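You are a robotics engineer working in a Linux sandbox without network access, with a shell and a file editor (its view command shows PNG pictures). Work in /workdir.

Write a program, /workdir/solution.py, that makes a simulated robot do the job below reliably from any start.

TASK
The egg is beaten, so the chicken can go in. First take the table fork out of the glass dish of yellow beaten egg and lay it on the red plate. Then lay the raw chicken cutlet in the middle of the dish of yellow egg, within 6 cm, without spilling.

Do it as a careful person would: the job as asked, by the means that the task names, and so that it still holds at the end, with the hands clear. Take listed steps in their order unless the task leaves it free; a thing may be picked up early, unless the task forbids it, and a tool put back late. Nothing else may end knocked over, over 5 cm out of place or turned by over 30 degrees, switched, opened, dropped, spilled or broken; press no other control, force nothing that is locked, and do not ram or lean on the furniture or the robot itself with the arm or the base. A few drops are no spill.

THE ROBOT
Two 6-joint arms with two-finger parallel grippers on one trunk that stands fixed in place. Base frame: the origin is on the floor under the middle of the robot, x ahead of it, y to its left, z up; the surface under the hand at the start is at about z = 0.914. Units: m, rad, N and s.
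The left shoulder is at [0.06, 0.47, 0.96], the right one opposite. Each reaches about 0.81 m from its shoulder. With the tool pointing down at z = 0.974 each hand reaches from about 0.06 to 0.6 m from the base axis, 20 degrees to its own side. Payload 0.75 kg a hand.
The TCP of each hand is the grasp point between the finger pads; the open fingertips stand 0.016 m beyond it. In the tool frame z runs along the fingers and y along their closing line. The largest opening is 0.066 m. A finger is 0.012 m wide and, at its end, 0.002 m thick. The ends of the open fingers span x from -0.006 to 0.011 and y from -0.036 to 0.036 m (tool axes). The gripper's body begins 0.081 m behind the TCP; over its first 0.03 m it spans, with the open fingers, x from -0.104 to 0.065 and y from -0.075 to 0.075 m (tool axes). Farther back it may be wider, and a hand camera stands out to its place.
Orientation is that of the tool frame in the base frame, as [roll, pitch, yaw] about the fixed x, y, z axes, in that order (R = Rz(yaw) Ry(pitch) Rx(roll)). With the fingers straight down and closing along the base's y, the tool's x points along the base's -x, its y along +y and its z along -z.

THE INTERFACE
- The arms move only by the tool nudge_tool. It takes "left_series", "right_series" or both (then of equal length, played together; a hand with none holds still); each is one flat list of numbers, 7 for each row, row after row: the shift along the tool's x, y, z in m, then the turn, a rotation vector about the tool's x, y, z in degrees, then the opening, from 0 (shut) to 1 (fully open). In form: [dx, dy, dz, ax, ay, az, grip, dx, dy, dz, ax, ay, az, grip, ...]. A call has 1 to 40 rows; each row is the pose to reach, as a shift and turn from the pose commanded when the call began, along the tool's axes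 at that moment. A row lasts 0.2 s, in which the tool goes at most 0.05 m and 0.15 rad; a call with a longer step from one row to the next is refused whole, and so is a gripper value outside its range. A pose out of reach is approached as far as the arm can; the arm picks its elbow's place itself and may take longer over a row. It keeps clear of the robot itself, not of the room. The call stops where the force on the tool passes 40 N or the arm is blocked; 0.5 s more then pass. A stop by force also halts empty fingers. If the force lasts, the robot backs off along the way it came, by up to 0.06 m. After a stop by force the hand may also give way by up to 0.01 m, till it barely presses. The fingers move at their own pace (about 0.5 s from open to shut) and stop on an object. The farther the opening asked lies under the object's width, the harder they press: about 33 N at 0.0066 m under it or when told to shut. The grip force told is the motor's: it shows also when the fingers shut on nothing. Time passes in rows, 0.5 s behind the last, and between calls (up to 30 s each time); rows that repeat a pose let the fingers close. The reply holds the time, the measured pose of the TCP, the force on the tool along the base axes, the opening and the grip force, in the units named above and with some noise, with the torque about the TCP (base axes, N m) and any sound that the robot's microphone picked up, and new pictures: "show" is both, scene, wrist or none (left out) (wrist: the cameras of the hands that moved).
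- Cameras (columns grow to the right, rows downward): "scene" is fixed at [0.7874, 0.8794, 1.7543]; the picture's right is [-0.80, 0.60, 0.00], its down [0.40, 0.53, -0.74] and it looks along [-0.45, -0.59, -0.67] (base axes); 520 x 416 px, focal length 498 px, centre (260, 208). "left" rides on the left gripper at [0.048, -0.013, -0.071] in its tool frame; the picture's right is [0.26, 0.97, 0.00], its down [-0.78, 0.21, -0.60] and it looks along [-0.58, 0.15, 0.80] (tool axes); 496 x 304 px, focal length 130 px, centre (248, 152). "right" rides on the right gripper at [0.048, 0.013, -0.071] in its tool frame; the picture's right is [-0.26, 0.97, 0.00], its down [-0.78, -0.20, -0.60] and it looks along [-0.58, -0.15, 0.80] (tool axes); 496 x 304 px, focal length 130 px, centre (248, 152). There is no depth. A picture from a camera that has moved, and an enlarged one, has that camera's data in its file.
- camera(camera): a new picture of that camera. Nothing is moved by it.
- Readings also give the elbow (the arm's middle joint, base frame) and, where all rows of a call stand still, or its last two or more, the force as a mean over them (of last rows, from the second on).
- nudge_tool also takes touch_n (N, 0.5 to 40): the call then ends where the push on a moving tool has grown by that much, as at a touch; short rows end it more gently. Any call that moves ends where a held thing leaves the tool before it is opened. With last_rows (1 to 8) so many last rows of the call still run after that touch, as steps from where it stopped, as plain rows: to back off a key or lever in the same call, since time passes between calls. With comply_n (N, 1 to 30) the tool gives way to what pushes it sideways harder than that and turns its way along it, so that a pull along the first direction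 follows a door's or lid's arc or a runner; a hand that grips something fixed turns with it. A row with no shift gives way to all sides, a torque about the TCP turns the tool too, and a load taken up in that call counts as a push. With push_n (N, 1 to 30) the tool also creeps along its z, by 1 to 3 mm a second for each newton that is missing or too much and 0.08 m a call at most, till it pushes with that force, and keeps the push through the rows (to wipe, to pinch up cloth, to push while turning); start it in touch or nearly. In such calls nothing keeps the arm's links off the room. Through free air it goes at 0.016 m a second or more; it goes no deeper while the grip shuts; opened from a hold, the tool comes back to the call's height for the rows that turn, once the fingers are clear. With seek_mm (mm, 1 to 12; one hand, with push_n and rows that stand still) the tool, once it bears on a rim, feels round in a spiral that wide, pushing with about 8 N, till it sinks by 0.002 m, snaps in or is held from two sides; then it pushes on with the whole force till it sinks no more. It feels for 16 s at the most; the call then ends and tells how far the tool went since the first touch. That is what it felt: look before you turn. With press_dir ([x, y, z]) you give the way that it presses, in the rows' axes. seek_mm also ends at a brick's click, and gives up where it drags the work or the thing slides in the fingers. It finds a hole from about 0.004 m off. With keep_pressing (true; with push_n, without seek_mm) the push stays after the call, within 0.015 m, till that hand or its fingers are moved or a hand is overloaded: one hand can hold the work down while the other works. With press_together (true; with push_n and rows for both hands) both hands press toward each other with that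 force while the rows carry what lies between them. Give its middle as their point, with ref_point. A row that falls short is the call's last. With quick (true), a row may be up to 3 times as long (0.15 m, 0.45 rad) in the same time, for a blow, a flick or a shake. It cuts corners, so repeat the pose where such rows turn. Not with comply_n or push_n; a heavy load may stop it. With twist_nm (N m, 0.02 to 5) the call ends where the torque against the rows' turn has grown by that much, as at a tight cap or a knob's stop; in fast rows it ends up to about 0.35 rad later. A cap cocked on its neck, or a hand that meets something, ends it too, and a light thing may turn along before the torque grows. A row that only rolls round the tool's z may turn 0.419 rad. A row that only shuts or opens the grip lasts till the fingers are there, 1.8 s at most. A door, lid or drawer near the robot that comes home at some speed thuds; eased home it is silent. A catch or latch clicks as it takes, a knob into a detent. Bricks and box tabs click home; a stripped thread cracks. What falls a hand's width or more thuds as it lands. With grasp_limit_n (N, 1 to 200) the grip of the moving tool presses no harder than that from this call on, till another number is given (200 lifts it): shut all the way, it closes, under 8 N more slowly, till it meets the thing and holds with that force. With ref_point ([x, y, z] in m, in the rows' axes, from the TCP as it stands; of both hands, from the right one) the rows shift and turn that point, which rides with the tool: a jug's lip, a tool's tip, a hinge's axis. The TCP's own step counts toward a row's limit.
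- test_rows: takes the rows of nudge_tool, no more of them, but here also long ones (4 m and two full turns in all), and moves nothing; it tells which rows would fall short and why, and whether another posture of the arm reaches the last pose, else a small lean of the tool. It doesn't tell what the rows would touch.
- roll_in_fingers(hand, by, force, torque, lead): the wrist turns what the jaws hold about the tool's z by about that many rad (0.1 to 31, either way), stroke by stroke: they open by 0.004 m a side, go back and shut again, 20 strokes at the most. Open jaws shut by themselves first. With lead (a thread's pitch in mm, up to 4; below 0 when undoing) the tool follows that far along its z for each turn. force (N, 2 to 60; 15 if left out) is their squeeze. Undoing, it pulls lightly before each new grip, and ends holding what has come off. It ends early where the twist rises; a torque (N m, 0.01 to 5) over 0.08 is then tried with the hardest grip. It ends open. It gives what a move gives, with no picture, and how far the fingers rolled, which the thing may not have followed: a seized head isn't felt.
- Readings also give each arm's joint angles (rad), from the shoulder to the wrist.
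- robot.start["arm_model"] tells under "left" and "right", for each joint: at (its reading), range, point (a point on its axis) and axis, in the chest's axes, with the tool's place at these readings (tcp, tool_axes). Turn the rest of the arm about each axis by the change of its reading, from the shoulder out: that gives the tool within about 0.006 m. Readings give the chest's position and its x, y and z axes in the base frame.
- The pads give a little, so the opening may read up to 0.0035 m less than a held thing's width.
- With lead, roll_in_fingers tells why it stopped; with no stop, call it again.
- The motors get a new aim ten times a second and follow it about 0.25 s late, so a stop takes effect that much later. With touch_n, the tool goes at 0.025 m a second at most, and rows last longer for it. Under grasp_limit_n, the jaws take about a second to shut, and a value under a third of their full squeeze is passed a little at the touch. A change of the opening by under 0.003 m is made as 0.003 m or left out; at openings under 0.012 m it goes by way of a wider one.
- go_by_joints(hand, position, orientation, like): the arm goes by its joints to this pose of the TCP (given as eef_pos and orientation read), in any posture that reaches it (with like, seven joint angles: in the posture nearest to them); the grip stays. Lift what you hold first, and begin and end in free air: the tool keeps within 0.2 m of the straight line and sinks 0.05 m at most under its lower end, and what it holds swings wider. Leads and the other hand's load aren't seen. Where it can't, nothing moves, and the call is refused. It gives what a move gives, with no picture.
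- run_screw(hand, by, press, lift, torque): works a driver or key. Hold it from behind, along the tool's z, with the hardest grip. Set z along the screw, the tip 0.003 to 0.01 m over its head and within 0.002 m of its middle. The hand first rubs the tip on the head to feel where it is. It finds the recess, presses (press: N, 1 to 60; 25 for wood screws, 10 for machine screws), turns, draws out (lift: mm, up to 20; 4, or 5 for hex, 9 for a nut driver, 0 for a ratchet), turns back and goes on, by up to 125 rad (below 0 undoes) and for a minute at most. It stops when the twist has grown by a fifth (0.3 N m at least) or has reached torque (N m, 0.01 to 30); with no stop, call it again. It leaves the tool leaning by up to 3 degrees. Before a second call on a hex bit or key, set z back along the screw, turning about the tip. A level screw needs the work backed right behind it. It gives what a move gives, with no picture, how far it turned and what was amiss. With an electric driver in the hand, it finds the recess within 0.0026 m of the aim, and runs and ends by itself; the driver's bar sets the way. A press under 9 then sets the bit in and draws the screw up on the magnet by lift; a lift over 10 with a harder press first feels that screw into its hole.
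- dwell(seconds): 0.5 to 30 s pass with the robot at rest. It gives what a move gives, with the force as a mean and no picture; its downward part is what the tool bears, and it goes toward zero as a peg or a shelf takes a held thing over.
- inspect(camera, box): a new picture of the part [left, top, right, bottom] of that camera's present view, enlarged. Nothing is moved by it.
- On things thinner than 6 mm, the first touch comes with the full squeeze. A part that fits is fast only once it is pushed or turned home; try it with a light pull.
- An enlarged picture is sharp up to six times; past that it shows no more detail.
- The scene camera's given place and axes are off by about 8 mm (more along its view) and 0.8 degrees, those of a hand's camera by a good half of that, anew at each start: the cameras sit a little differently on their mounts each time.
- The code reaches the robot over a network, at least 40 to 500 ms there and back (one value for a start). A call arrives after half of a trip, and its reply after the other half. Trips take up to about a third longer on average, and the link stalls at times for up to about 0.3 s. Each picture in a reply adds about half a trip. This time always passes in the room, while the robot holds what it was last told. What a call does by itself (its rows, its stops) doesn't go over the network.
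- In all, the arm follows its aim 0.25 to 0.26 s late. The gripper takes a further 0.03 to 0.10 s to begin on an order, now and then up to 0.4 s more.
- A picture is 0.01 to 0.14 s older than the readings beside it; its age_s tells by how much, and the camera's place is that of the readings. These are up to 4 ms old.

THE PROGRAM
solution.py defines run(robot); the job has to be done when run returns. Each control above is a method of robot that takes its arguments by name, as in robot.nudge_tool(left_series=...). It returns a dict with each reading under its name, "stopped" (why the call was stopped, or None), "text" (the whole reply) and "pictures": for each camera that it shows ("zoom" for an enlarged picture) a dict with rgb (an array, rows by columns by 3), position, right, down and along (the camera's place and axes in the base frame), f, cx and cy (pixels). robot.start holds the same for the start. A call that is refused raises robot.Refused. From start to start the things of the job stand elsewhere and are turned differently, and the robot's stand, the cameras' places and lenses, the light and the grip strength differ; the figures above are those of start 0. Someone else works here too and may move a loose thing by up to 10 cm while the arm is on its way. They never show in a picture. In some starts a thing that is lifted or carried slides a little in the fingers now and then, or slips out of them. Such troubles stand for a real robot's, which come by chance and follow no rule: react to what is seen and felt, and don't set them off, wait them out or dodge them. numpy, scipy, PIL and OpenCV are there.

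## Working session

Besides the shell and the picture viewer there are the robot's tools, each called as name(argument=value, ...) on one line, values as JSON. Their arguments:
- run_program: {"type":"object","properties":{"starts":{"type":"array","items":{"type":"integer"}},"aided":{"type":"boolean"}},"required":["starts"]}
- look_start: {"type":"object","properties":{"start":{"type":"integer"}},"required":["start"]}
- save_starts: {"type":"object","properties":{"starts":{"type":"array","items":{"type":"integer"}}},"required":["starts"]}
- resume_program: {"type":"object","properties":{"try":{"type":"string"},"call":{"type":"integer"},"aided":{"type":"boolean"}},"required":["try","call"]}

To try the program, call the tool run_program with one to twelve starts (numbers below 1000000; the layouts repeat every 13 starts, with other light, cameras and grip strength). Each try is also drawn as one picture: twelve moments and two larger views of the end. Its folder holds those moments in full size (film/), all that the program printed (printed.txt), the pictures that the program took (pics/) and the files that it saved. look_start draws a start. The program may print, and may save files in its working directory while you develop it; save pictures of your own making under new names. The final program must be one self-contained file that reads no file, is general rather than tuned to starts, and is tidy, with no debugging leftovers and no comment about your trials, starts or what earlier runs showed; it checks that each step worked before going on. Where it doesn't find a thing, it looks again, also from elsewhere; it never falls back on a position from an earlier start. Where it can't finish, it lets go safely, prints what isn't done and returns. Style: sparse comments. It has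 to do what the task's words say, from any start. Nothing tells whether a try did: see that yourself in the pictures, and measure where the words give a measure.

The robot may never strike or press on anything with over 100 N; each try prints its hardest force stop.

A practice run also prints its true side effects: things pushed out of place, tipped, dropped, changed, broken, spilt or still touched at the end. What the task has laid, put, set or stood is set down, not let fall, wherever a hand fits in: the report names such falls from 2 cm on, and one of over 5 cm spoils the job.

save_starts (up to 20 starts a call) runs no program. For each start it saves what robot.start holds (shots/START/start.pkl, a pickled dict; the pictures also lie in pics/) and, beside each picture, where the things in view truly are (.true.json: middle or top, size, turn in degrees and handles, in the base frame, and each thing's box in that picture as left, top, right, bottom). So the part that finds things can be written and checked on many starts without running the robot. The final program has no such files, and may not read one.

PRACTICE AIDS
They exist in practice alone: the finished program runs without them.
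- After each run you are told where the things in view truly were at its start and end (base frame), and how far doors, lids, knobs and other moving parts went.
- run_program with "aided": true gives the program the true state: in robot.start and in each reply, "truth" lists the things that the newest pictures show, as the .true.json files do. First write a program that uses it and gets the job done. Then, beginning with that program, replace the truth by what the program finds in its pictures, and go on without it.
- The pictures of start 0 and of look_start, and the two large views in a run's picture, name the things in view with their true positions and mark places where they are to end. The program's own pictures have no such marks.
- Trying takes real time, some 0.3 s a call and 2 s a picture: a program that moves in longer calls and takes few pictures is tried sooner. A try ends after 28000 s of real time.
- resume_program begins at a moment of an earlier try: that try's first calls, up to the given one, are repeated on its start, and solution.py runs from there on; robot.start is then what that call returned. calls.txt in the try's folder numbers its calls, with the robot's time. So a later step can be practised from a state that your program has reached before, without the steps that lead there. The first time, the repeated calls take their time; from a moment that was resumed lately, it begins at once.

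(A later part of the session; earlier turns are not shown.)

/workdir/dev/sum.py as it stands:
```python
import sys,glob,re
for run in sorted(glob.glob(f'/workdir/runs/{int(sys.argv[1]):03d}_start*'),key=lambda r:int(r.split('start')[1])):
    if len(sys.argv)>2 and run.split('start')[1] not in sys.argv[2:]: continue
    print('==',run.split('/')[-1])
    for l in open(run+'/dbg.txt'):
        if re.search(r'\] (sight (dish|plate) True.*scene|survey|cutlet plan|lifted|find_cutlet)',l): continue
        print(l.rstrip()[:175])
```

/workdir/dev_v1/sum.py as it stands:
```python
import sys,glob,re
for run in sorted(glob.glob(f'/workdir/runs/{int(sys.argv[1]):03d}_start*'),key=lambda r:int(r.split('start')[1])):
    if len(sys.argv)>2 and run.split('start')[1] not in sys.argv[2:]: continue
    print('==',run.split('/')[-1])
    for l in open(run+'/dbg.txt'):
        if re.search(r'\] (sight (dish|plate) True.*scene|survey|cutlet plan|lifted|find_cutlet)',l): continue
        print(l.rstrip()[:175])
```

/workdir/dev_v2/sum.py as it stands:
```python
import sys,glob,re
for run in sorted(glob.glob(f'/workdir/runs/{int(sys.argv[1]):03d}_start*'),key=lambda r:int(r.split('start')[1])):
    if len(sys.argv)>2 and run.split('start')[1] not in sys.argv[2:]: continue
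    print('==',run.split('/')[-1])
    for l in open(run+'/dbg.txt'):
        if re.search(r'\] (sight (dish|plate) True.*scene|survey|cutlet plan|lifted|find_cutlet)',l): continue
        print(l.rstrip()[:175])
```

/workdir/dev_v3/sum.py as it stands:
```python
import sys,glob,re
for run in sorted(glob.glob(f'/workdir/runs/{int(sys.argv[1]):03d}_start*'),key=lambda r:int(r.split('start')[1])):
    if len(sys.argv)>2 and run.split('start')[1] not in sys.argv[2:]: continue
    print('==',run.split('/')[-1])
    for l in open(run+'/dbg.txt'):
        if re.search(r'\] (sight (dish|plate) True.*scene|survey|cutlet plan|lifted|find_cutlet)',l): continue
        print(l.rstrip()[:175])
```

```bash
cd /workdir; python3 dev/sum.py 032 150 147 | grep -v "cutlet\|sight dish\|fold\|at egg" | cut -c1-150
```

```text
== 032_start147
[9 18s] find_fork [0.3068 0.2725 0.9625 6.1091 0.3344 0.1343] 0.51 | fork [0.303, 0.27, 0.963] -0.175 21
[9 18s] plan 0 1.8 hold [-0.0788  0.     -0.0018] beta 45 flip 0
[11 29s] sight_fork [0.3075 0.2711 0.9623 6.1336 0.3601 0.0658] 1.00 seen 1.00 | fork [0.303, 0.27, 0.963] -0.175 21
[11 29s] plan 0 0.7 hold [-0.0788 -0.     -0.0018] beta 45 flip 0
[15 35s] at grasp [0.2339 0.2822 0.9884] [0.2335 0.2813 0.9857] | fork [0.303, 0.27, 0.963] -0.175 21 F [0.6, 1.2, 7.2]
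[16 37s] shut 0.0123 | fork [0.303, 0.27, 0.963] -0.175 21
[19 41s] lay [ 0.5216 -0.1249  0.9479  5.4105  0.0404  0.    ] 0.9
[33 60s] slid_fork 0.0 25.9 leg 13 | fork [0.402, 0.015, 0.918] -0.593 175
[37 66s] lay [ 0.5216 -0.1249  0.9479  5.4105  0.0404  0.    ] 0.8
[43 73s] sight plate True plate_err [-0. -2.] left tilt [-0.2  0.8] mm 0.90
[43 73s] lay [ 0.5105 -0.1295  0.9479  5.4105  0.0404  0.    ] 0.7
[46 78s] TROUBLE the fork is not between the fingers
[53 90s] find_fork [ 0.5299 -0.0416  0.93    2.699   0.0806  0.0615] 0.08 | fork [0.402, 0.015, 0.918] -0.593 175
[54 90s] find_fork [ 0.3407  0.0877  0.963   5.7513 -0.0107  3.0459] 0.08 | fork [0.402, 0.015, 0.918] -0.593 175
[56 101s] sight plate True plate_err [ 1. -5.] right tilt [ 0.9 -2.7] mm 0.90
[56 101s] find_fork [ 0.5308 -0.2512  0.9219  2.8838 -0.0001 -0.0072] 0.08 | fork [0.402, 0.015, 0.918] -0.593 175
[59 112s] find_fork [ 0.2676  0.2819  0.969   0.4522 -0.4816 -0.0329] 0.07 | fork [0.402, 0.015, 0.918] -0.593 175
[61 119s] find_fork [ 0.4112  0.0172  0.9222  5.7709  0.0021 -0.0399] 0.07 | fork [0.402, 0.015, 0.918] -0.593 175
[62 119s] find_fork [ 0.5271 -0.0451  0.922   2.6656 -0.0042  0.04  ] 0.07 | fork [0.402, 0.015, 0.918] -0.593 175
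[63 119s] find_fork [ 0.2308  0.3124  0.9466  6.1927 -0.2472 -0.0191] 0.10 | fork [0.402, 0.015, 0.918] -0.593 175
[64 119s] find_fork [ 0.6025  0.3916  0.9221  3.0018 -0.0007 -0.0017] 0.00 | fork [0.402, 0.015, 0.918] -0.593 175
[65 119s] find_fork [ 0.413   0.0167  0.922   5.7651  0.0106 -0.063 ] 0.10 | fork [0.402, 0.015, 0.918] -0.593 175
[66 119s] find_fork [ 0.5288 -0.041   0.9299  2.6994  0.0824  0.0375] 0.07 | fork [0.402, 0.015, 0.918] -0.593 175
[67 119s] find_fork [ 0.3616  0.597   0.9219  1.0154 -0.0013  0.0041] 0.09 | fork [0.402, 0.015, 0.918] -0.593 175
[68 119s] find_fork [ 0.4564  0.5496  0.9219  0.7683 -0.0019 -0.0078] 0.09 | fork [0.402, 0.015, 0.918] -0.593 175
[69 119s] find_fork [ 0.3815 -0.4347  0.922   3.5766 -0.0028 -0.0026] 0.03 | fork [0.402, 0.015, 0.918] -0.593 175
[70 119s] find_fork [ 0.6105 -0.43    0.9219  5.7106  0.0004  0.0007] 0.07 | fork [0.402, 0.015, 0.918] -0.593 175
[72 164s] find_fork [ 0.4121  0.017   0.9222  5.743   0.005  -0.0933] 0.26 | fork [0.402, 0.015, 0.918] -0.593 175
[72 164s] plan 0 12.9 hold [0.0223 0.     0.009 ] beta 25 flip 0
[74 170s] sight_fork [ 0.3905  0.0184  0.9224  5.7002 -0.0008 -0.0463] 0.29 seen 0.56 | fork [0.402, 0.015, 0.918] -0.593 175
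[74 170s] plan 0 90.2 hold [0.0223 0.     0.0282] beta 25 flip 1
[74 170s] TROUBLE no hand can take the fork and reach the plate
[78 182s] find_fork [ 0.4119  0.0172  0.9223  5.7446  0.0028 -0.0324] 0.30 | fork [0.402, 0.015, 0.918] -0.593 175
[78 182s] plan 0 12.8 hold [0.0223 0.     0.0088] beta 25 flip 0
[80 189s] sight_fork [ 0.3917  0.0173  0.9231  5.7082 -0.0076 -0.0146] 0.31 seen 0.56 | fork [0.402, 0.015, 0.918] -0.593 175
[80 189s] plan 0 84.4 hold [0.0225 0.     0.0273] beta 25 flip 1
[80 189s] TROUBLE no hand can take the fork and reach the plate
[83 196s] find_fork [ 0.4124  0.0168  0.9221  5.7655  0.0057 -0.0758] 0.10 | fork [0.402, 0.015, 0.918] -0.593 175
[84 196s] find_fork [ 0.3404  0.0876  0.9626  5.7569 -0.0109  3.0234] 0.07 | fork [0.402, 0.015, 0.918] -0.593 175
[86 209s] find_fork [ 0.4119  0.0168  0.9176  5.7434 -0.0592  3.0804] 0.34 | fork [0.402, 0.015, 0.918] -0.593 175
[86 209s] plan 0 14.2 hold [0.0234 0.     0.0121] beta 15 flip 0
[88 215s] sight_fork [ 0.3931  0.0171  0.9194  5.7111 -0.0877  3.2477] 0.27 seen 0.56 | fork [0.402, 0.015, 0.918] -0.593 175
[88 215s] plan 0 84.8 hold [0.0068 0.     0.031 ] beta 5 flip 0
[92 221s] at grasp [0.4046 0.0097 0.9508] [0.4047 0.0091 0.941 ] | fork [0.402, 0.015, 0.918] -0.593 175 F [17.1, -26.1, 4.4]
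[93 223s] shut 0.0 | fork [0.402, 0.015, 0.918] -0.593 175
[93 223s] TROUBLE the fork is not between the fingers
[100 232s] find_fork [ 0.3937  0.0266  0.9178  5.7306 -0.0843  3.0928] 0.10 | fork [0.402, 0.015, 0.918] -0.593 175
[101 232s] find_fork [ 0.3406  0.0876  0.9626  5.7598 -0.0102  3.0041] 0.07 | fork [0.402, 0.015, 0.918] -0.593 175
[103 245s] find_fork [ 0.412   0.0164  0.9179  5.7445 -0.0671  3.0976] 0.36 | fork [0.402, 0.015, 0.918] -0.593 175
[103 245s] plan 0 14.0 hold [0.0235 0.     0.0116] beta 15 flip 0
[105 251s] sight_fork [ 0.3957  0.0155  0.9196  5.7113 -0.0882  3.2422] 0.29 seen 0.56 | fork [0.402, 0.015, 0.918] -0.593 175
[105 251s] plan 0 12.2 hold [ 0.0234 -0.      0.0095] beta 15 flip 0
[108 255s] at grasp [ 0.4213 -0.001   0.9311] [ 0.4219 -0.0032  0.9319] | fork [0.402, 0.015, 0.918] -0.593 175 F [10.2, -15.7, 6.6]
[109 257s] shut 0.0068 | fork [0.404, 0.016, 0.918] -0.593 175
[112 261s] lay [0.3052 0.2009 0.9481 5.9341 0.3194 3.1416] 6.8
[122 275s] lay [0.3014 0.2017 0.9481 5.9341 0.3194 3.1416] 6.8
[126 280s] at lay [0.3251 0.1931 0.9538] [0.3244 0.1938 0.9511] 0.0075 | fork [0.295, 0.204, 0.949] -0.367 163 F [2.7, -2.2, 5.6]
[134 294s] find_fork [0.2957 0.2051 0.9473 5.9586 0.3261 3.0778] 0.32 | fork [0.308, 0.203, 0.945] -0.384 163
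[134 294s] plan 0 1.9 hold [-0.0788  0.      0.0074] beta 45 flip 0
[136 302s] sight_fork [0.3125 0.2037 0.9432 5.9301 0.3209 3.1864] 0.77 seen 1.00 | fork [0.308, 0.203, 0.945] -0.384 163
[136 302s] plan 0 2.0 hold [-0.081   0.      0.0139] beta 45 flip 0
[140 308s] at grasp [0.2445 0.2288 0.982 ] [0.2461 0.2266 0.9842] | fork [0.321, 0.201, 0.944] -0.401 164 F [-8.0, -1.4, 33.2]
[141 310s] shut 0.0153 | fork [0.327, 0.2, 0.943] -0.384 165
[144 314s] lay [ 0.5237 -0.1248  0.9367  5.4105  0.0491  3.1416] 0.8
[157 329s] sight plate True plate_err [-2. -2.] left tilt [-0.   1.2] mm 0.90
[157 329s] lay [ 0.5133 -0.1272  0.9367  5.236   0.0491  3.1416] 0.7
[161 335s] at lay [ 0.4732 -0.0578  0.9586] [ 0.4728 -0.0584  0.9584] 0.0164 | fork [0.521, -0.135, 0.94] -1.065 177 F [3.4, -2.2, 5.0]
[168 346s] find_fork [ 0.5272 -0.1329  0.9378  5.2254  0.0154  3.0456] 0.62 | fork [0.52, -0.135, 0.937] -1.065 179
[191 388s] find_fork [ 0.527  -0.1331  0.9374  5.2218  0.0194  3.043 ] 0.62 | fork [0.52, -0.135, 0.937] -1.065 179
== 032_start150
[9 12s] find_fork [0.3575 0.2879 0.9629 0.8764 0.3464 0.1244] 0.61 | fork [0.354, 0.284, 0.963] 0.855 21
[9 12s] plan 0 0.9 hold [-0.0774  0.     -0.0008] beta 20 flip 0
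[11 20s] sight_fork [0.3574 0.2937 0.9647 0.908  0.3229 0.124 ] 1.00 seen 1.00 | fork [0.354, 0.284, 0.963] 0.855 21
[11 20s] plan 0 -0.0 hold [-0.0774  0.     -0.0008] beta 20 flip 0
[14 24s] at grasp [0.3121 0.2357 0.9885] [0.3133 0.2371 0.9848] | fork [0.354, 0.284, 0.963] 0.855 21 F [1.3, -1.5, 7.4]
[15 26s] shut 0.012 | fork [0.355, 0.284, 0.963] 0.873 21
[16 28s] slid_fork 0.013 0.3 leg 2 | fork [0.352, 0.282, 0.978] 0.873 30
[20 33s] back_fork 0.012 | fork [0.354, 0.284, 0.963] 0.873 21
[23 37s] lay [0.525  0.0231 0.9479 5.4105 0.0404 0.    ] 0.8
[36 55s] slid_fork 0.0 25.9 leg 12 | fork [0.421, 0.13, 0.922] -0.105 1
[40 60s] lay [0.525  0.0231 0.9479 5.4105 0.0404 0.    ] 0.4
[47 68s] sight plate True plate_err [8. 7.] left tilt [-2.3 -2.5] mm 0.90
[47 68s] lay [0.5276 0.0237 0.9479 5.4105 0.0404 0.    ] 0.3
[50 73s] TROUBLE the fork is not between the fingers
[57 83s] find_fork [ 0.4261  0.1328  0.9225  6.1853 -0.0044  0.288 ] 0.44 | fork [0.421, 0.13, 0.922] -0.105 1
[58 83s] find_fork [0.4262 0.134  0.9218 6.1929 0.0021 0.305 ] 0.44 | fork [0.421, 0.13, 0.922] -0.105 1
[58 83s] plan 0 3.6 hold [-0.0788  0.      0.0076] beta 45 flip 0
[60 95s] sight_fork [ 0.4356  0.1342  0.9188  6.2411 -0.0735  3.2009] 0.32 seen 1.00 | fork [0.421, 0.13, 0.922] -0.105 1
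[60 95s] plan 0 2.5 hold [-0.0782  0.      0.016 ] beta 45 flip 0
[63 101s] at grasp [0.3509 0.1378 0.929 ] [0.3525 0.1363 0.9355] | fork [0.421, 0.13, 0.922] -0.105 1 F [-6.5, 3.6, 18.9]
[64 102s] shut 0.0139 | fork [0.421, 0.125, 0.922] -0.052 1
[66 105s] slid_fork 0.0044 0.0 leg 3 | fork [0.413, 0.127, 0.922] -0.070 3
  [67] l 4 [0.3506, 0.1319, 0.995] [-0.2, -0.4, 0.6] 0.0 26.1 stopped in row 1 (left hand): the held thing left the tool; the commanded pose is now th
[67 106s] TROUBLE the left arm stopped in row 1 (left hand): the held thing left the tool; the commanded pose is now the measured one
[75 120s] find_fork [ 0.4257  0.1368  0.9185  0.0407 -0.0723  2.966 ] 0.59 | fork [0.414, 0.132, 0.922] -0.035 1
[75 120s] plan 0 3.5 hold [-0.0782  0.      0.0162] beta 45 flip 0
[77 128s] sight_fork [ 0.4121  0.1372  0.9185  3.1513 -0.0755  3.1611] 0.33 seen 1.00 | fork [0.414, 0.132, 0.922] -0.035 1
[77 128s] plan 0 9.2 hold [-0.0739  0.      0.0179] beta -20 flip 0
[80 138s] sight_fork [ 0.4256  0.1316  0.9191  6.3196 -0.0772  3.0608] 0.40 seen 1.00 | fork [0.414, 0.132, 0.922] -0.035 1
[80 138s] plan 0 3.4 hold [-0.0782 -0.      0.016 ] beta 45 flip 0
[83 149s] sight_fork [ 0.4106  0.1375  0.918   9.4426 -0.0827  3.1456] 0.35 seen 1.00 | fork [0.414, 0.132, 0.922] -0.035 1
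[83 149s] plan 0 10.0 hold [-0.0748 -0.      0.0183] beta -5 flip 0
[86 162s] sight_fork [ 0.4256  0.1326  0.9232 12.5984 -0.0148 -0.0234] 0.37 seen 1.00 | fork [0.414, 0.132, 0.922] -0.035 1
[86 162s] plan 0 3.5 hold [-0.0787 -0.      0.0074] beta 45 flip 0
[89 174s] sight_fork [ 0.4248  0.1374  0.9237 12.5879 -0.0795  3.2597] 0.52 seen 1.00 | fork [0.414, 0.132, 0.922] -0.035 1
[89 174s] TROUBLE the fork's place stays unsure
[92 181s] find_fork [ 0.4194  0.1345  0.9185  6.2201 -0.0698  3.4563] 0.46 | fork [0.414, 0.132, 0.922] -0.035 1
[92 181s] plan 0 3.5 hold [-0.0782 -0.      0.016 ] beta 45 flip 0
[94 190s] sight_fork [ 0.4708  0.1358  0.9241  6.2864 -0.0065  0.0164] 0.33 seen 1.00 | fork [0.414, 0.132, 0.922] -0.035 1
[94 190s] plan 0 4.4 hold [-0.0776  0.      0.0074] beta 25 flip 0
[96 193s] sight_fork [0.4374 0.1378 0.9239 6.3152 0.0144 0.0151] 0.55 seen 0.89 | fork [0.414, 0.132, 0.922] -0.035 1
[96 193s] plan 0 2.4 hold [-0.0778 -0.      0.006 ] beta 25 flip 0
[99 198s] at grasp [0.3707 0.1356 0.9311] [0.3701 0.1337 0.9321] | fork [0.414, 0.132, 0.922] -0.035 1 F [2.8, -6.2, 18.5]
[100 199s] shut 0.0123 | fork [0.414, 0.126, 0.922] 0.017 1
  [101] l 4 [0.3702, 0.1318, 0.9619] [-3.0, 4.4, -1.8] 0.0 23.9 stopped in row 4 (left hand): the held thing left the tool; the commanded pose is now 
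[101 202s] TROUBLE the left arm stopped in row 4 (left hand): the held thing left the tool; the commanded pose is now the measured one
[108 211s] find_fork [0.4185 0.1296 0.9216 0.0052 0.0045 0.3299] 0.46 | fork [0.413, 0.126, 0.922] 0.000 1
[108 211s] plan 0 3.6 hold [-0.0789  0.      0.0076] beta 45 flip 0
[110 220s] sight_fork [ 0.428   0.1313  0.9192  0.056  -0.0794  3.1618] 0.28 seen 1.00 | fork [0.413, 0.126, 0.922] 0.000 1
[110 220s] TROUBLE the fork does not show where it was
[114 231s] find_fork [ 0.4255  0.1324  0.9243  0.0469  0.0016 -0.0856] 0.61 | fork [0.413, 0.126, 0.922] 0.000 1
[114 231s] plan 0 2.5 hold [-0.0788 -0.      0.0051] beta 45 flip 0
[116 239s] sight_fork [ 0.4232  0.1319  0.9229  0.0443 -0.0647  3.2483] 0.51 seen 1.00 | fork [0.413, 0.126, 0.922] 0.000 1
[116 239s] plan 0 0.9 hold [-0.0786  0.      0.0113] beta 45 flip 0
[119 244s] at grasp [0.3455 0.1285 0.9291] [0.3471 0.1269 0.9361] | fork [0.413, 0.126, 0.922] 0.000 1 F [-5.6, -0.5, 17.8]
[120 246s] shut 0.0136 | fork [0.413, 0.122, 0.922] 0.035 1
  [122] l 4 [0.3458, 0.1215, 1.0018] [0.0, 0.8, 0.5] 0.0 25.9 stopped in row 4 (left hand): the held thing left the tool; the commanded pose is now th
[122 249s] TROUBLE the left arm stopped in row 4 (left hand): the held thing left the tool; the commanded pose is now the measured one
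[129 259s] find_fork [ 0.4113  0.1223  0.9179  6.2563 -0.0686  3.4779] 0.49 | fork [0.406, 0.12, 0.922] 0.017 1
[129 259s] plan 0 3.7 hold [-0.0782  0.      0.0165] beta 45 flip 0
[131 267s] sight_fork [ 0.4221  0.1226  0.9188  6.3549 -0.0797  3.1421] 0.29 seen 1.00 | fork [0.406, 0.12, 0.922] 0.017 1
[131 267s] plan 0 2.6 hold [-0.0781  0.      0.0164] beta 45 flip 0
[134 272s] at grasp [0.3367 0.1165 0.9289] [0.3378 0.1147 0.9365] | fork [0.406, 0.12, 0.922] 0.017 1 F [-6.3, -4.3, 21.9]
[135 274s] shut 0.0139 | fork [0.406, 0.113, 0.922] 0.070 1
  [137] l 3 [0.3357, 0.1099, 0.994] [0.7, 1.8, -1.1] 0.0 24.9 stopped in row 3 (left hand): the held thing left the tool; the commanded pose is now th
[137 277s] TROUBLE the left arm stopped in row 3 (left hand): the held thing left the tool; the commanded pose is now the measured one
[144 286s] find_fork [ 0.409   0.1147  0.9181  0.022  -0.0767  3.4422] 0.40 | fork [0.404, 0.111, 0.922] 0.070 1
[144 286s] plan 0 8.3 hold [-0.075   0.      0.0177] beta -5 flip 0
[146 295s] sight_fork [ 0.4087  0.1202  0.9289  0.1191 -0.02    0.0127] 0.64 seen 1.00 | fork [0.404, 0.111, 0.922] 0.070 1
[146 295s] plan 0 6.4 hold [-0.0752  0.      0.0032] beta -10 flip 0
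[149 301s] at grasp [0.3338 0.1112 0.9306] [0.3336 0.1102 0.9296] | fork [0.404, 0.111, 0.922] 0.070 1 F [7.1, -9.1, 17.4]
[150 303s] shut 0.0145 | fork [0.404, 0.111, 0.922] 0.087 1
[153 306s] lay [0.4043 0.2518 0.9583 0.5236 0.3165 0.    ] 5.9
[161 317s] lay [0.3657 0.3079 0.9583 0.6981 0.3165 0.    ] 5.9
[166 321s] lay [0.417  0.2467 0.9583 0.6981 0.3165 0.    ] 5.9
[171 326s] lay [0.3695 0.2944 0.9583 0.8727 0.3165 0.    ] 5.9
[176 330s] lay [0.4308 0.2427 0.9583 0.8727 0.3165 0.    ] 5.9
[181 334s] lay [0.3757 0.2816 0.9583 1.0472 0.3165 0.    ] 5.9
[186 338s] lay [0.3758 0.2813 0.9583 1.0472 0.3165 0.    ] 5.9
[190 344s] at lay [0.3406 0.2203 0.9887] [0.3398 0.2208 0.9881] 0.0152 | fork [0.374, 0.272, 0.96] 1.030 19 F [2.2, -0.5, 6.0]
[198 357s] find_fork [0.3922 0.292  0.953  1.0949 0.2857 0.0098] 0.63 | fork [0.39, 0.289, 0.955] 1.030 16
[198 357s] plan 0 3.2 hold [-0.0812 -0.      0.0063] beta 45 flip 0
[200 366s] sight_fork [0.3897 0.2923 0.9562 1.0936 0.2968 0.0698] 1.15 seen 1.00 | fork [0.39, 0.289, 0.955] 1.030 16
[200 366s] plan 0 0.9 hold [-0.0801  0.      0.0024] beta 45 flip 0
[203 372s] at grasp [0.3549 0.2249 0.9819] [0.3563 0.2239 0.9857] | fork [0.39, 0.289, 0.955] 1.030 16 F [-0.4, -9.4, 23.0]
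[204 374s] shut 0.0149 | fork [0.394, 0.291, 0.955] 1.047 16
[206 376s] slid_fork 0.0164 0.1 leg 3 | fork [0.384, 0.261, 0.963] 0.977 21
  [207] l 4 [0.3581, 0.2254, 1.0542] [-0.2, 1.0, 0.0] 0.0 25.9 stopped in row 1 (left hand): the held thing left the tool; the commanded pose is now t
[207 377s] TROUBLE the left arm stopped in row 1 (left hand): the held thing left the tool; the commanded pose is now the measured one
[214 386s] find_fork [ 0.4071  0.2877  0.9547  0.9979  0.2724 -0.0238] 0.63 | fork [0.404, 0.286, 0.954] 0.995 15
[214 386s] plan 0 2.9 hold [-0.0809  0.      0.0056] beta 45 flip 0
[216 395s] sight_fork [0.401  0.2894 0.9564 1.0593 0.3108 0.0194] 1.17 seen 1.00 | fork [0.404, 0.286, 0.954] 0.995 15
[216 395s] plan 0 0.6 hold [-0.0798  0.      0.0013] beta 45 flip 0
[219 400s] at grasp [0.364  0.2235 0.982 ] [0.3648 0.2232 0.9857] | fork [0.404, 0.286, 0.954] 0.995 15 F [2.8, -11.0, 26.4]
[220 402s] shut 0.0152 | fork [0.406, 0.288, 0.954] 0.977 15
[223 405s] lay [ 0.4993 -0.0756  0.9479  5.7596  0.0404  0.    ] 0.4
[239 425s] sight plate True plate_err [5. 8.] left tilt [-0.3 -0.6] mm 0.90
[239 425s] lay [ 0.4982 -0.0726  0.9479  5.7596  0.0404  0.    ] 0.3
[243 430s] at lay [ 0.4292 -0.0327  0.9563] [ 0.4303 -0.0308  0.9575] 0.0161 | fork [0.5, -0.083, 0.952] -0.576 3 F [-3.6, 7.6, 0.4]
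[251 447s] sight plate True plate_err [18. 19.] left tilt [-2.2 -0.9] mm 0.90
[251 447s] find_fork [ 0.5169 -0.0664  0.9476  5.7871  0.0302  0.0901] 0.63 | fork [0.5, -0.083, 0.949] -0.576 1
  [260] l 4 [0.3536, 0.0591, 0.9299] [0.0, 0.0, -1.5] 0.0334 3.2 stopped in row 2 (left hand): the held thing left the tool; the commanded pose is now
[275 488s] sight plate True plate_err [18. 18.] left tilt [-2.2 -0.8] mm 0.90
[275 488s] find_fork [ 0.518  -0.068   0.9471  5.7895  0.0224  0.1076] 0.62 | fork [0.5, -0.083, 0.949] -0.576 1
```

```bash
cd /workdir; python3 dev/sum.py 032 144 152 | grep -v "cutlet\|sight dish\|fold\|at egg\|sight plate" | cut -c1-150
```

```text
== 032_start144
[9 12s] find_fork [ 0.4159  0.3972  0.9613  4.6821  0.3507 -0.1065] 0.41 | fork [0.412, 0.394, 0.963] -1.606 21
[9 12s] plan 0 0.4 hold [-0.0774 -0.     -0.0008] beta 20 flip 0
[11 20s] sight_fork [0.4102 0.3935 0.9634 4.66   0.3551 0.1326] 1.11 seen 1.00 | fork [0.412, 0.394, 0.963] -1.606 21
[11 20s] plan 0 -0.6 hold [-0.0774 -0.     -0.0008] beta 20 flip 0
[14 24s] at grasp [0.414  0.4663 0.9895] [0.4141 0.4657 0.9863] | fork [0.412, 0.394, 0.963] -1.606 21 F [2.8, 1.4, 7.6]
[15 26s] shut 0.0122 | fork [0.41, 0.394, 0.962] -1.606 21
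[16 28s] slid_fork 0.0131 0.6 leg 2 | fork [0.411, 0.398, 0.975] -1.623 29
[20 33s] back_fork 0.0122 | fork [0.411, 0.392, 0.964] -1.606 21
[23 36s] lay [0.4901 0.0312 0.9479 5.236  0.0404 0.    ] 0.3
[37 57s] slid_fork 0.0 25.6 leg 13 | fork [0.466, 0.107, 0.951] -1.134 12
[40 61s] lay [0.4858 0.0282 0.9479 5.4105 0.0404 0.    ] 0.0
[43 64s] lay [0.483  0.0289 0.9479 5.4105 0.0404 0.    ] 0.0
[46 70s] TROUBLE the fork is not between the fingers
[53 80s] find_fork [ 0.47    0.1015  0.9451  5.3776 -0.2526 -0.0105] 0.80 | fork [0.466, 0.107, 0.951] -1.134 12
[53 80s] plan 0 8.7 hold [-0.0457 -0.     -0.0001] beta 10 flip 0
[55 89s] sight_fork [ 0.4654  0.1109  0.9517  5.1629  0.2488 -0.0193] 0.60 seen 1.00 | fork [0.466, 0.107, 0.951] -1.134 12
[55 89s] plan 0 0.2 hold [-0.0774 -0.     -0.0008] beta 20 flip 0
[57 92s] sight_fork [0.4664 0.1101 0.953  5.143  0.2628 0.0492] 0.94 seen 1.00 | fork [0.466, 0.107, 0.951] -1.134 12
[57 92s] plan 0 -0.8 hold [-0.0774 -0.     -0.0008] beta 20 flip 0
[60 97s] at grasp [0.4364 0.1754 0.9723] [0.436  0.1756 0.967 ] | fork [0.466, 0.107, 0.951] -1.134 12 F [3.9, -3.5, 7.8]
[61 99s] shut 0.0134 | fork [0.466, 0.106, 0.951] -1.117 12
[63 101s] slid_fork 0.0154 0.8 leg 3 | fork [0.462, 0.117, 0.983] -1.117 34
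[66 105s] lay [0.4798 0.0343 0.9479 5.236  0.0404 0.    ] 0.0
[70 110s] lay [0.4805 0.029  0.9479 5.4105 0.0404 0.    ] 0.0
[75 117s] at lay [0.4308 0.0882 0.9541] [0.4303 0.0878 0.9553] 0.0149 | fork [0.474, 0.03, 0.943] -0.855 9 F [-0.9, 2.6, 5.9]
[82 127s] find_fork [ 0.4775  0.0336  0.9436  5.4413  0.1325 -0.0404] 0.95 | fork [0.474, 0.03, 0.943] -0.855 9
  [90] l 4 [0.3529, 0.0097, 0.9317] [-3.3, 6.0, -2.2] 0.0339 2.1 stopped in row 1 (left hand): the held thing left the tool; the commanded pose is now
[104 166s] find_fork [ 0.4768  0.0339  0.9432  5.4418  0.1316 -0.0257] 0.95 | fork [0.474, 0.03, 0.943] -0.855 9
== 032_start152
[9 21s] find_fork [0.3077 0.1709 0.9615 0.8449 0.3388 0.1574] 0.71 | fork [0.304, 0.172, 0.963] 0.838 21
[9 21s] plan 0 2.5 hold [-0.0788  0.     -0.0018] beta 45 flip 0
[11 31s] sight_fork [0.3022 0.1681 0.967  0.8719 0.3738 0.1206] 0.98 seen 1.00 | fork [0.304, 0.172, 0.963] 0.838 21
[11 31s] plan 0 1.5 hold [-0.0788 -0.     -0.0018] beta 45 flip 0
[14 37s] at grasp [0.2546 0.1114 0.9941] [0.255  0.1117 0.9905] | fork [0.304, 0.172, 0.963] 0.838 21 F [-0.5, -2.7, 6.8]
[15 39s] shut 0.0133 | fork [0.304, 0.174, 0.963] 0.855 20
[17 42s] slid_fork 0.0137 32.6 leg 3 | fork [0.305, 0.172, 1.028] 0.838 21
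[21 49s] back_fork 0.0137 | fork [0.304, 0.174, 0.963] 0.838 20
[24 53s] lay [ 0.4894 -0.1403  0.9479  5.236   0.0404  0.    ] 1.6
[37 74s] slid_fork 0.0 24.5 leg 12 | fork [0.371, 0.019, 0.922] -0.122 1
[41 81s] lay [ 0.4894 -0.1403  0.9479  5.236   0.0404  0.    ] 1.1
[49 92s] lay [ 0.4877 -0.1436  0.9479  5.0615  0.0404  0.    ] 0.8
[52 99s] TROUBLE the fork is not between the fingers
[59 112s] find_fork [ 0.4985 -0.0713  0.9317  6.1121 -0.2236  3.1061] 0.07 | fork [0.371, 0.019, 0.922] -0.122 1
[60 112s] find_fork [0.5157 0.2519 0.9711 5.0107 0.0181 0.0198] 0.08 | fork [0.371, 0.019, 0.922] -0.122 1
[62 125s] find_fork [ 0.427  -0.039   0.9316  5.5414 -0.0939 -0.0127] 0.08 | fork [0.371, 0.019, 0.922] -0.122 1
[65 137s] find_fork [ 0.3953  0.0717  0.9716  0.0531  0.0198 -0.0765] 0.18 | fork [0.371, 0.019, 0.922] -0.122 1
[67 143s] find_fork [ 0.3806  0.0188  0.922   6.1918  0.0019 -0.1767] 0.56 | fork [0.371, 0.019, 0.922] -0.122 1
[67 143s] plan 1 3.0 hold [-0.0764 -0.      0.0083] beta 5 flip 0
[70 157s] sight_fork [0.3666 0.0286 0.9244 6.2067 0.014  0.0138] 0.47 seen 1.00 | fork [0.371, 0.019, 0.922] -0.122 1
[70 157s] plan 1 1.9 hold [-0.0775 -0.      0.0056] beta 20 flip 0
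[73 163s] at grasp [0.2983 0.0338 0.9311] [0.2981 0.0362 0.9337] | fork [0.371, 0.019, 0.922] -0.122 1 F [8.3, 22.6, 8.2]
[74 165s] shut 0.0137 | fork [0.371, 0.021, 0.922] -0.140 1
[77 169s] lay [ 0.4645 -0.1613  0.9479  0.      0.0404  0.    ] 0.0
[84 179s] lay [ 0.4629 -0.1604  0.9479  0.      0.0404  0.    ] 0.0
[88 185s] at lay [ 0.3858 -0.1604  0.9606] [ 0.3853 -0.1607  0.9602] 0.0144 | fork [0.455, -0.169, 0.953] -0.035 5 F [-2.2, -0.7, 3.2]
[95 196s] find_fork [ 0.4629 -0.1665  0.9441 -0.0104  0.0615 -0.0393] 0.81 | fork [0.457, -0.168, 0.946] -0.017 4
[120 250s] find_fork [ 0.4633 -0.1658  0.9451  6.2734  0.0625 -0.0189] 0.81 | fork [0.457, -0.168, 0.946] -0.017 4
```

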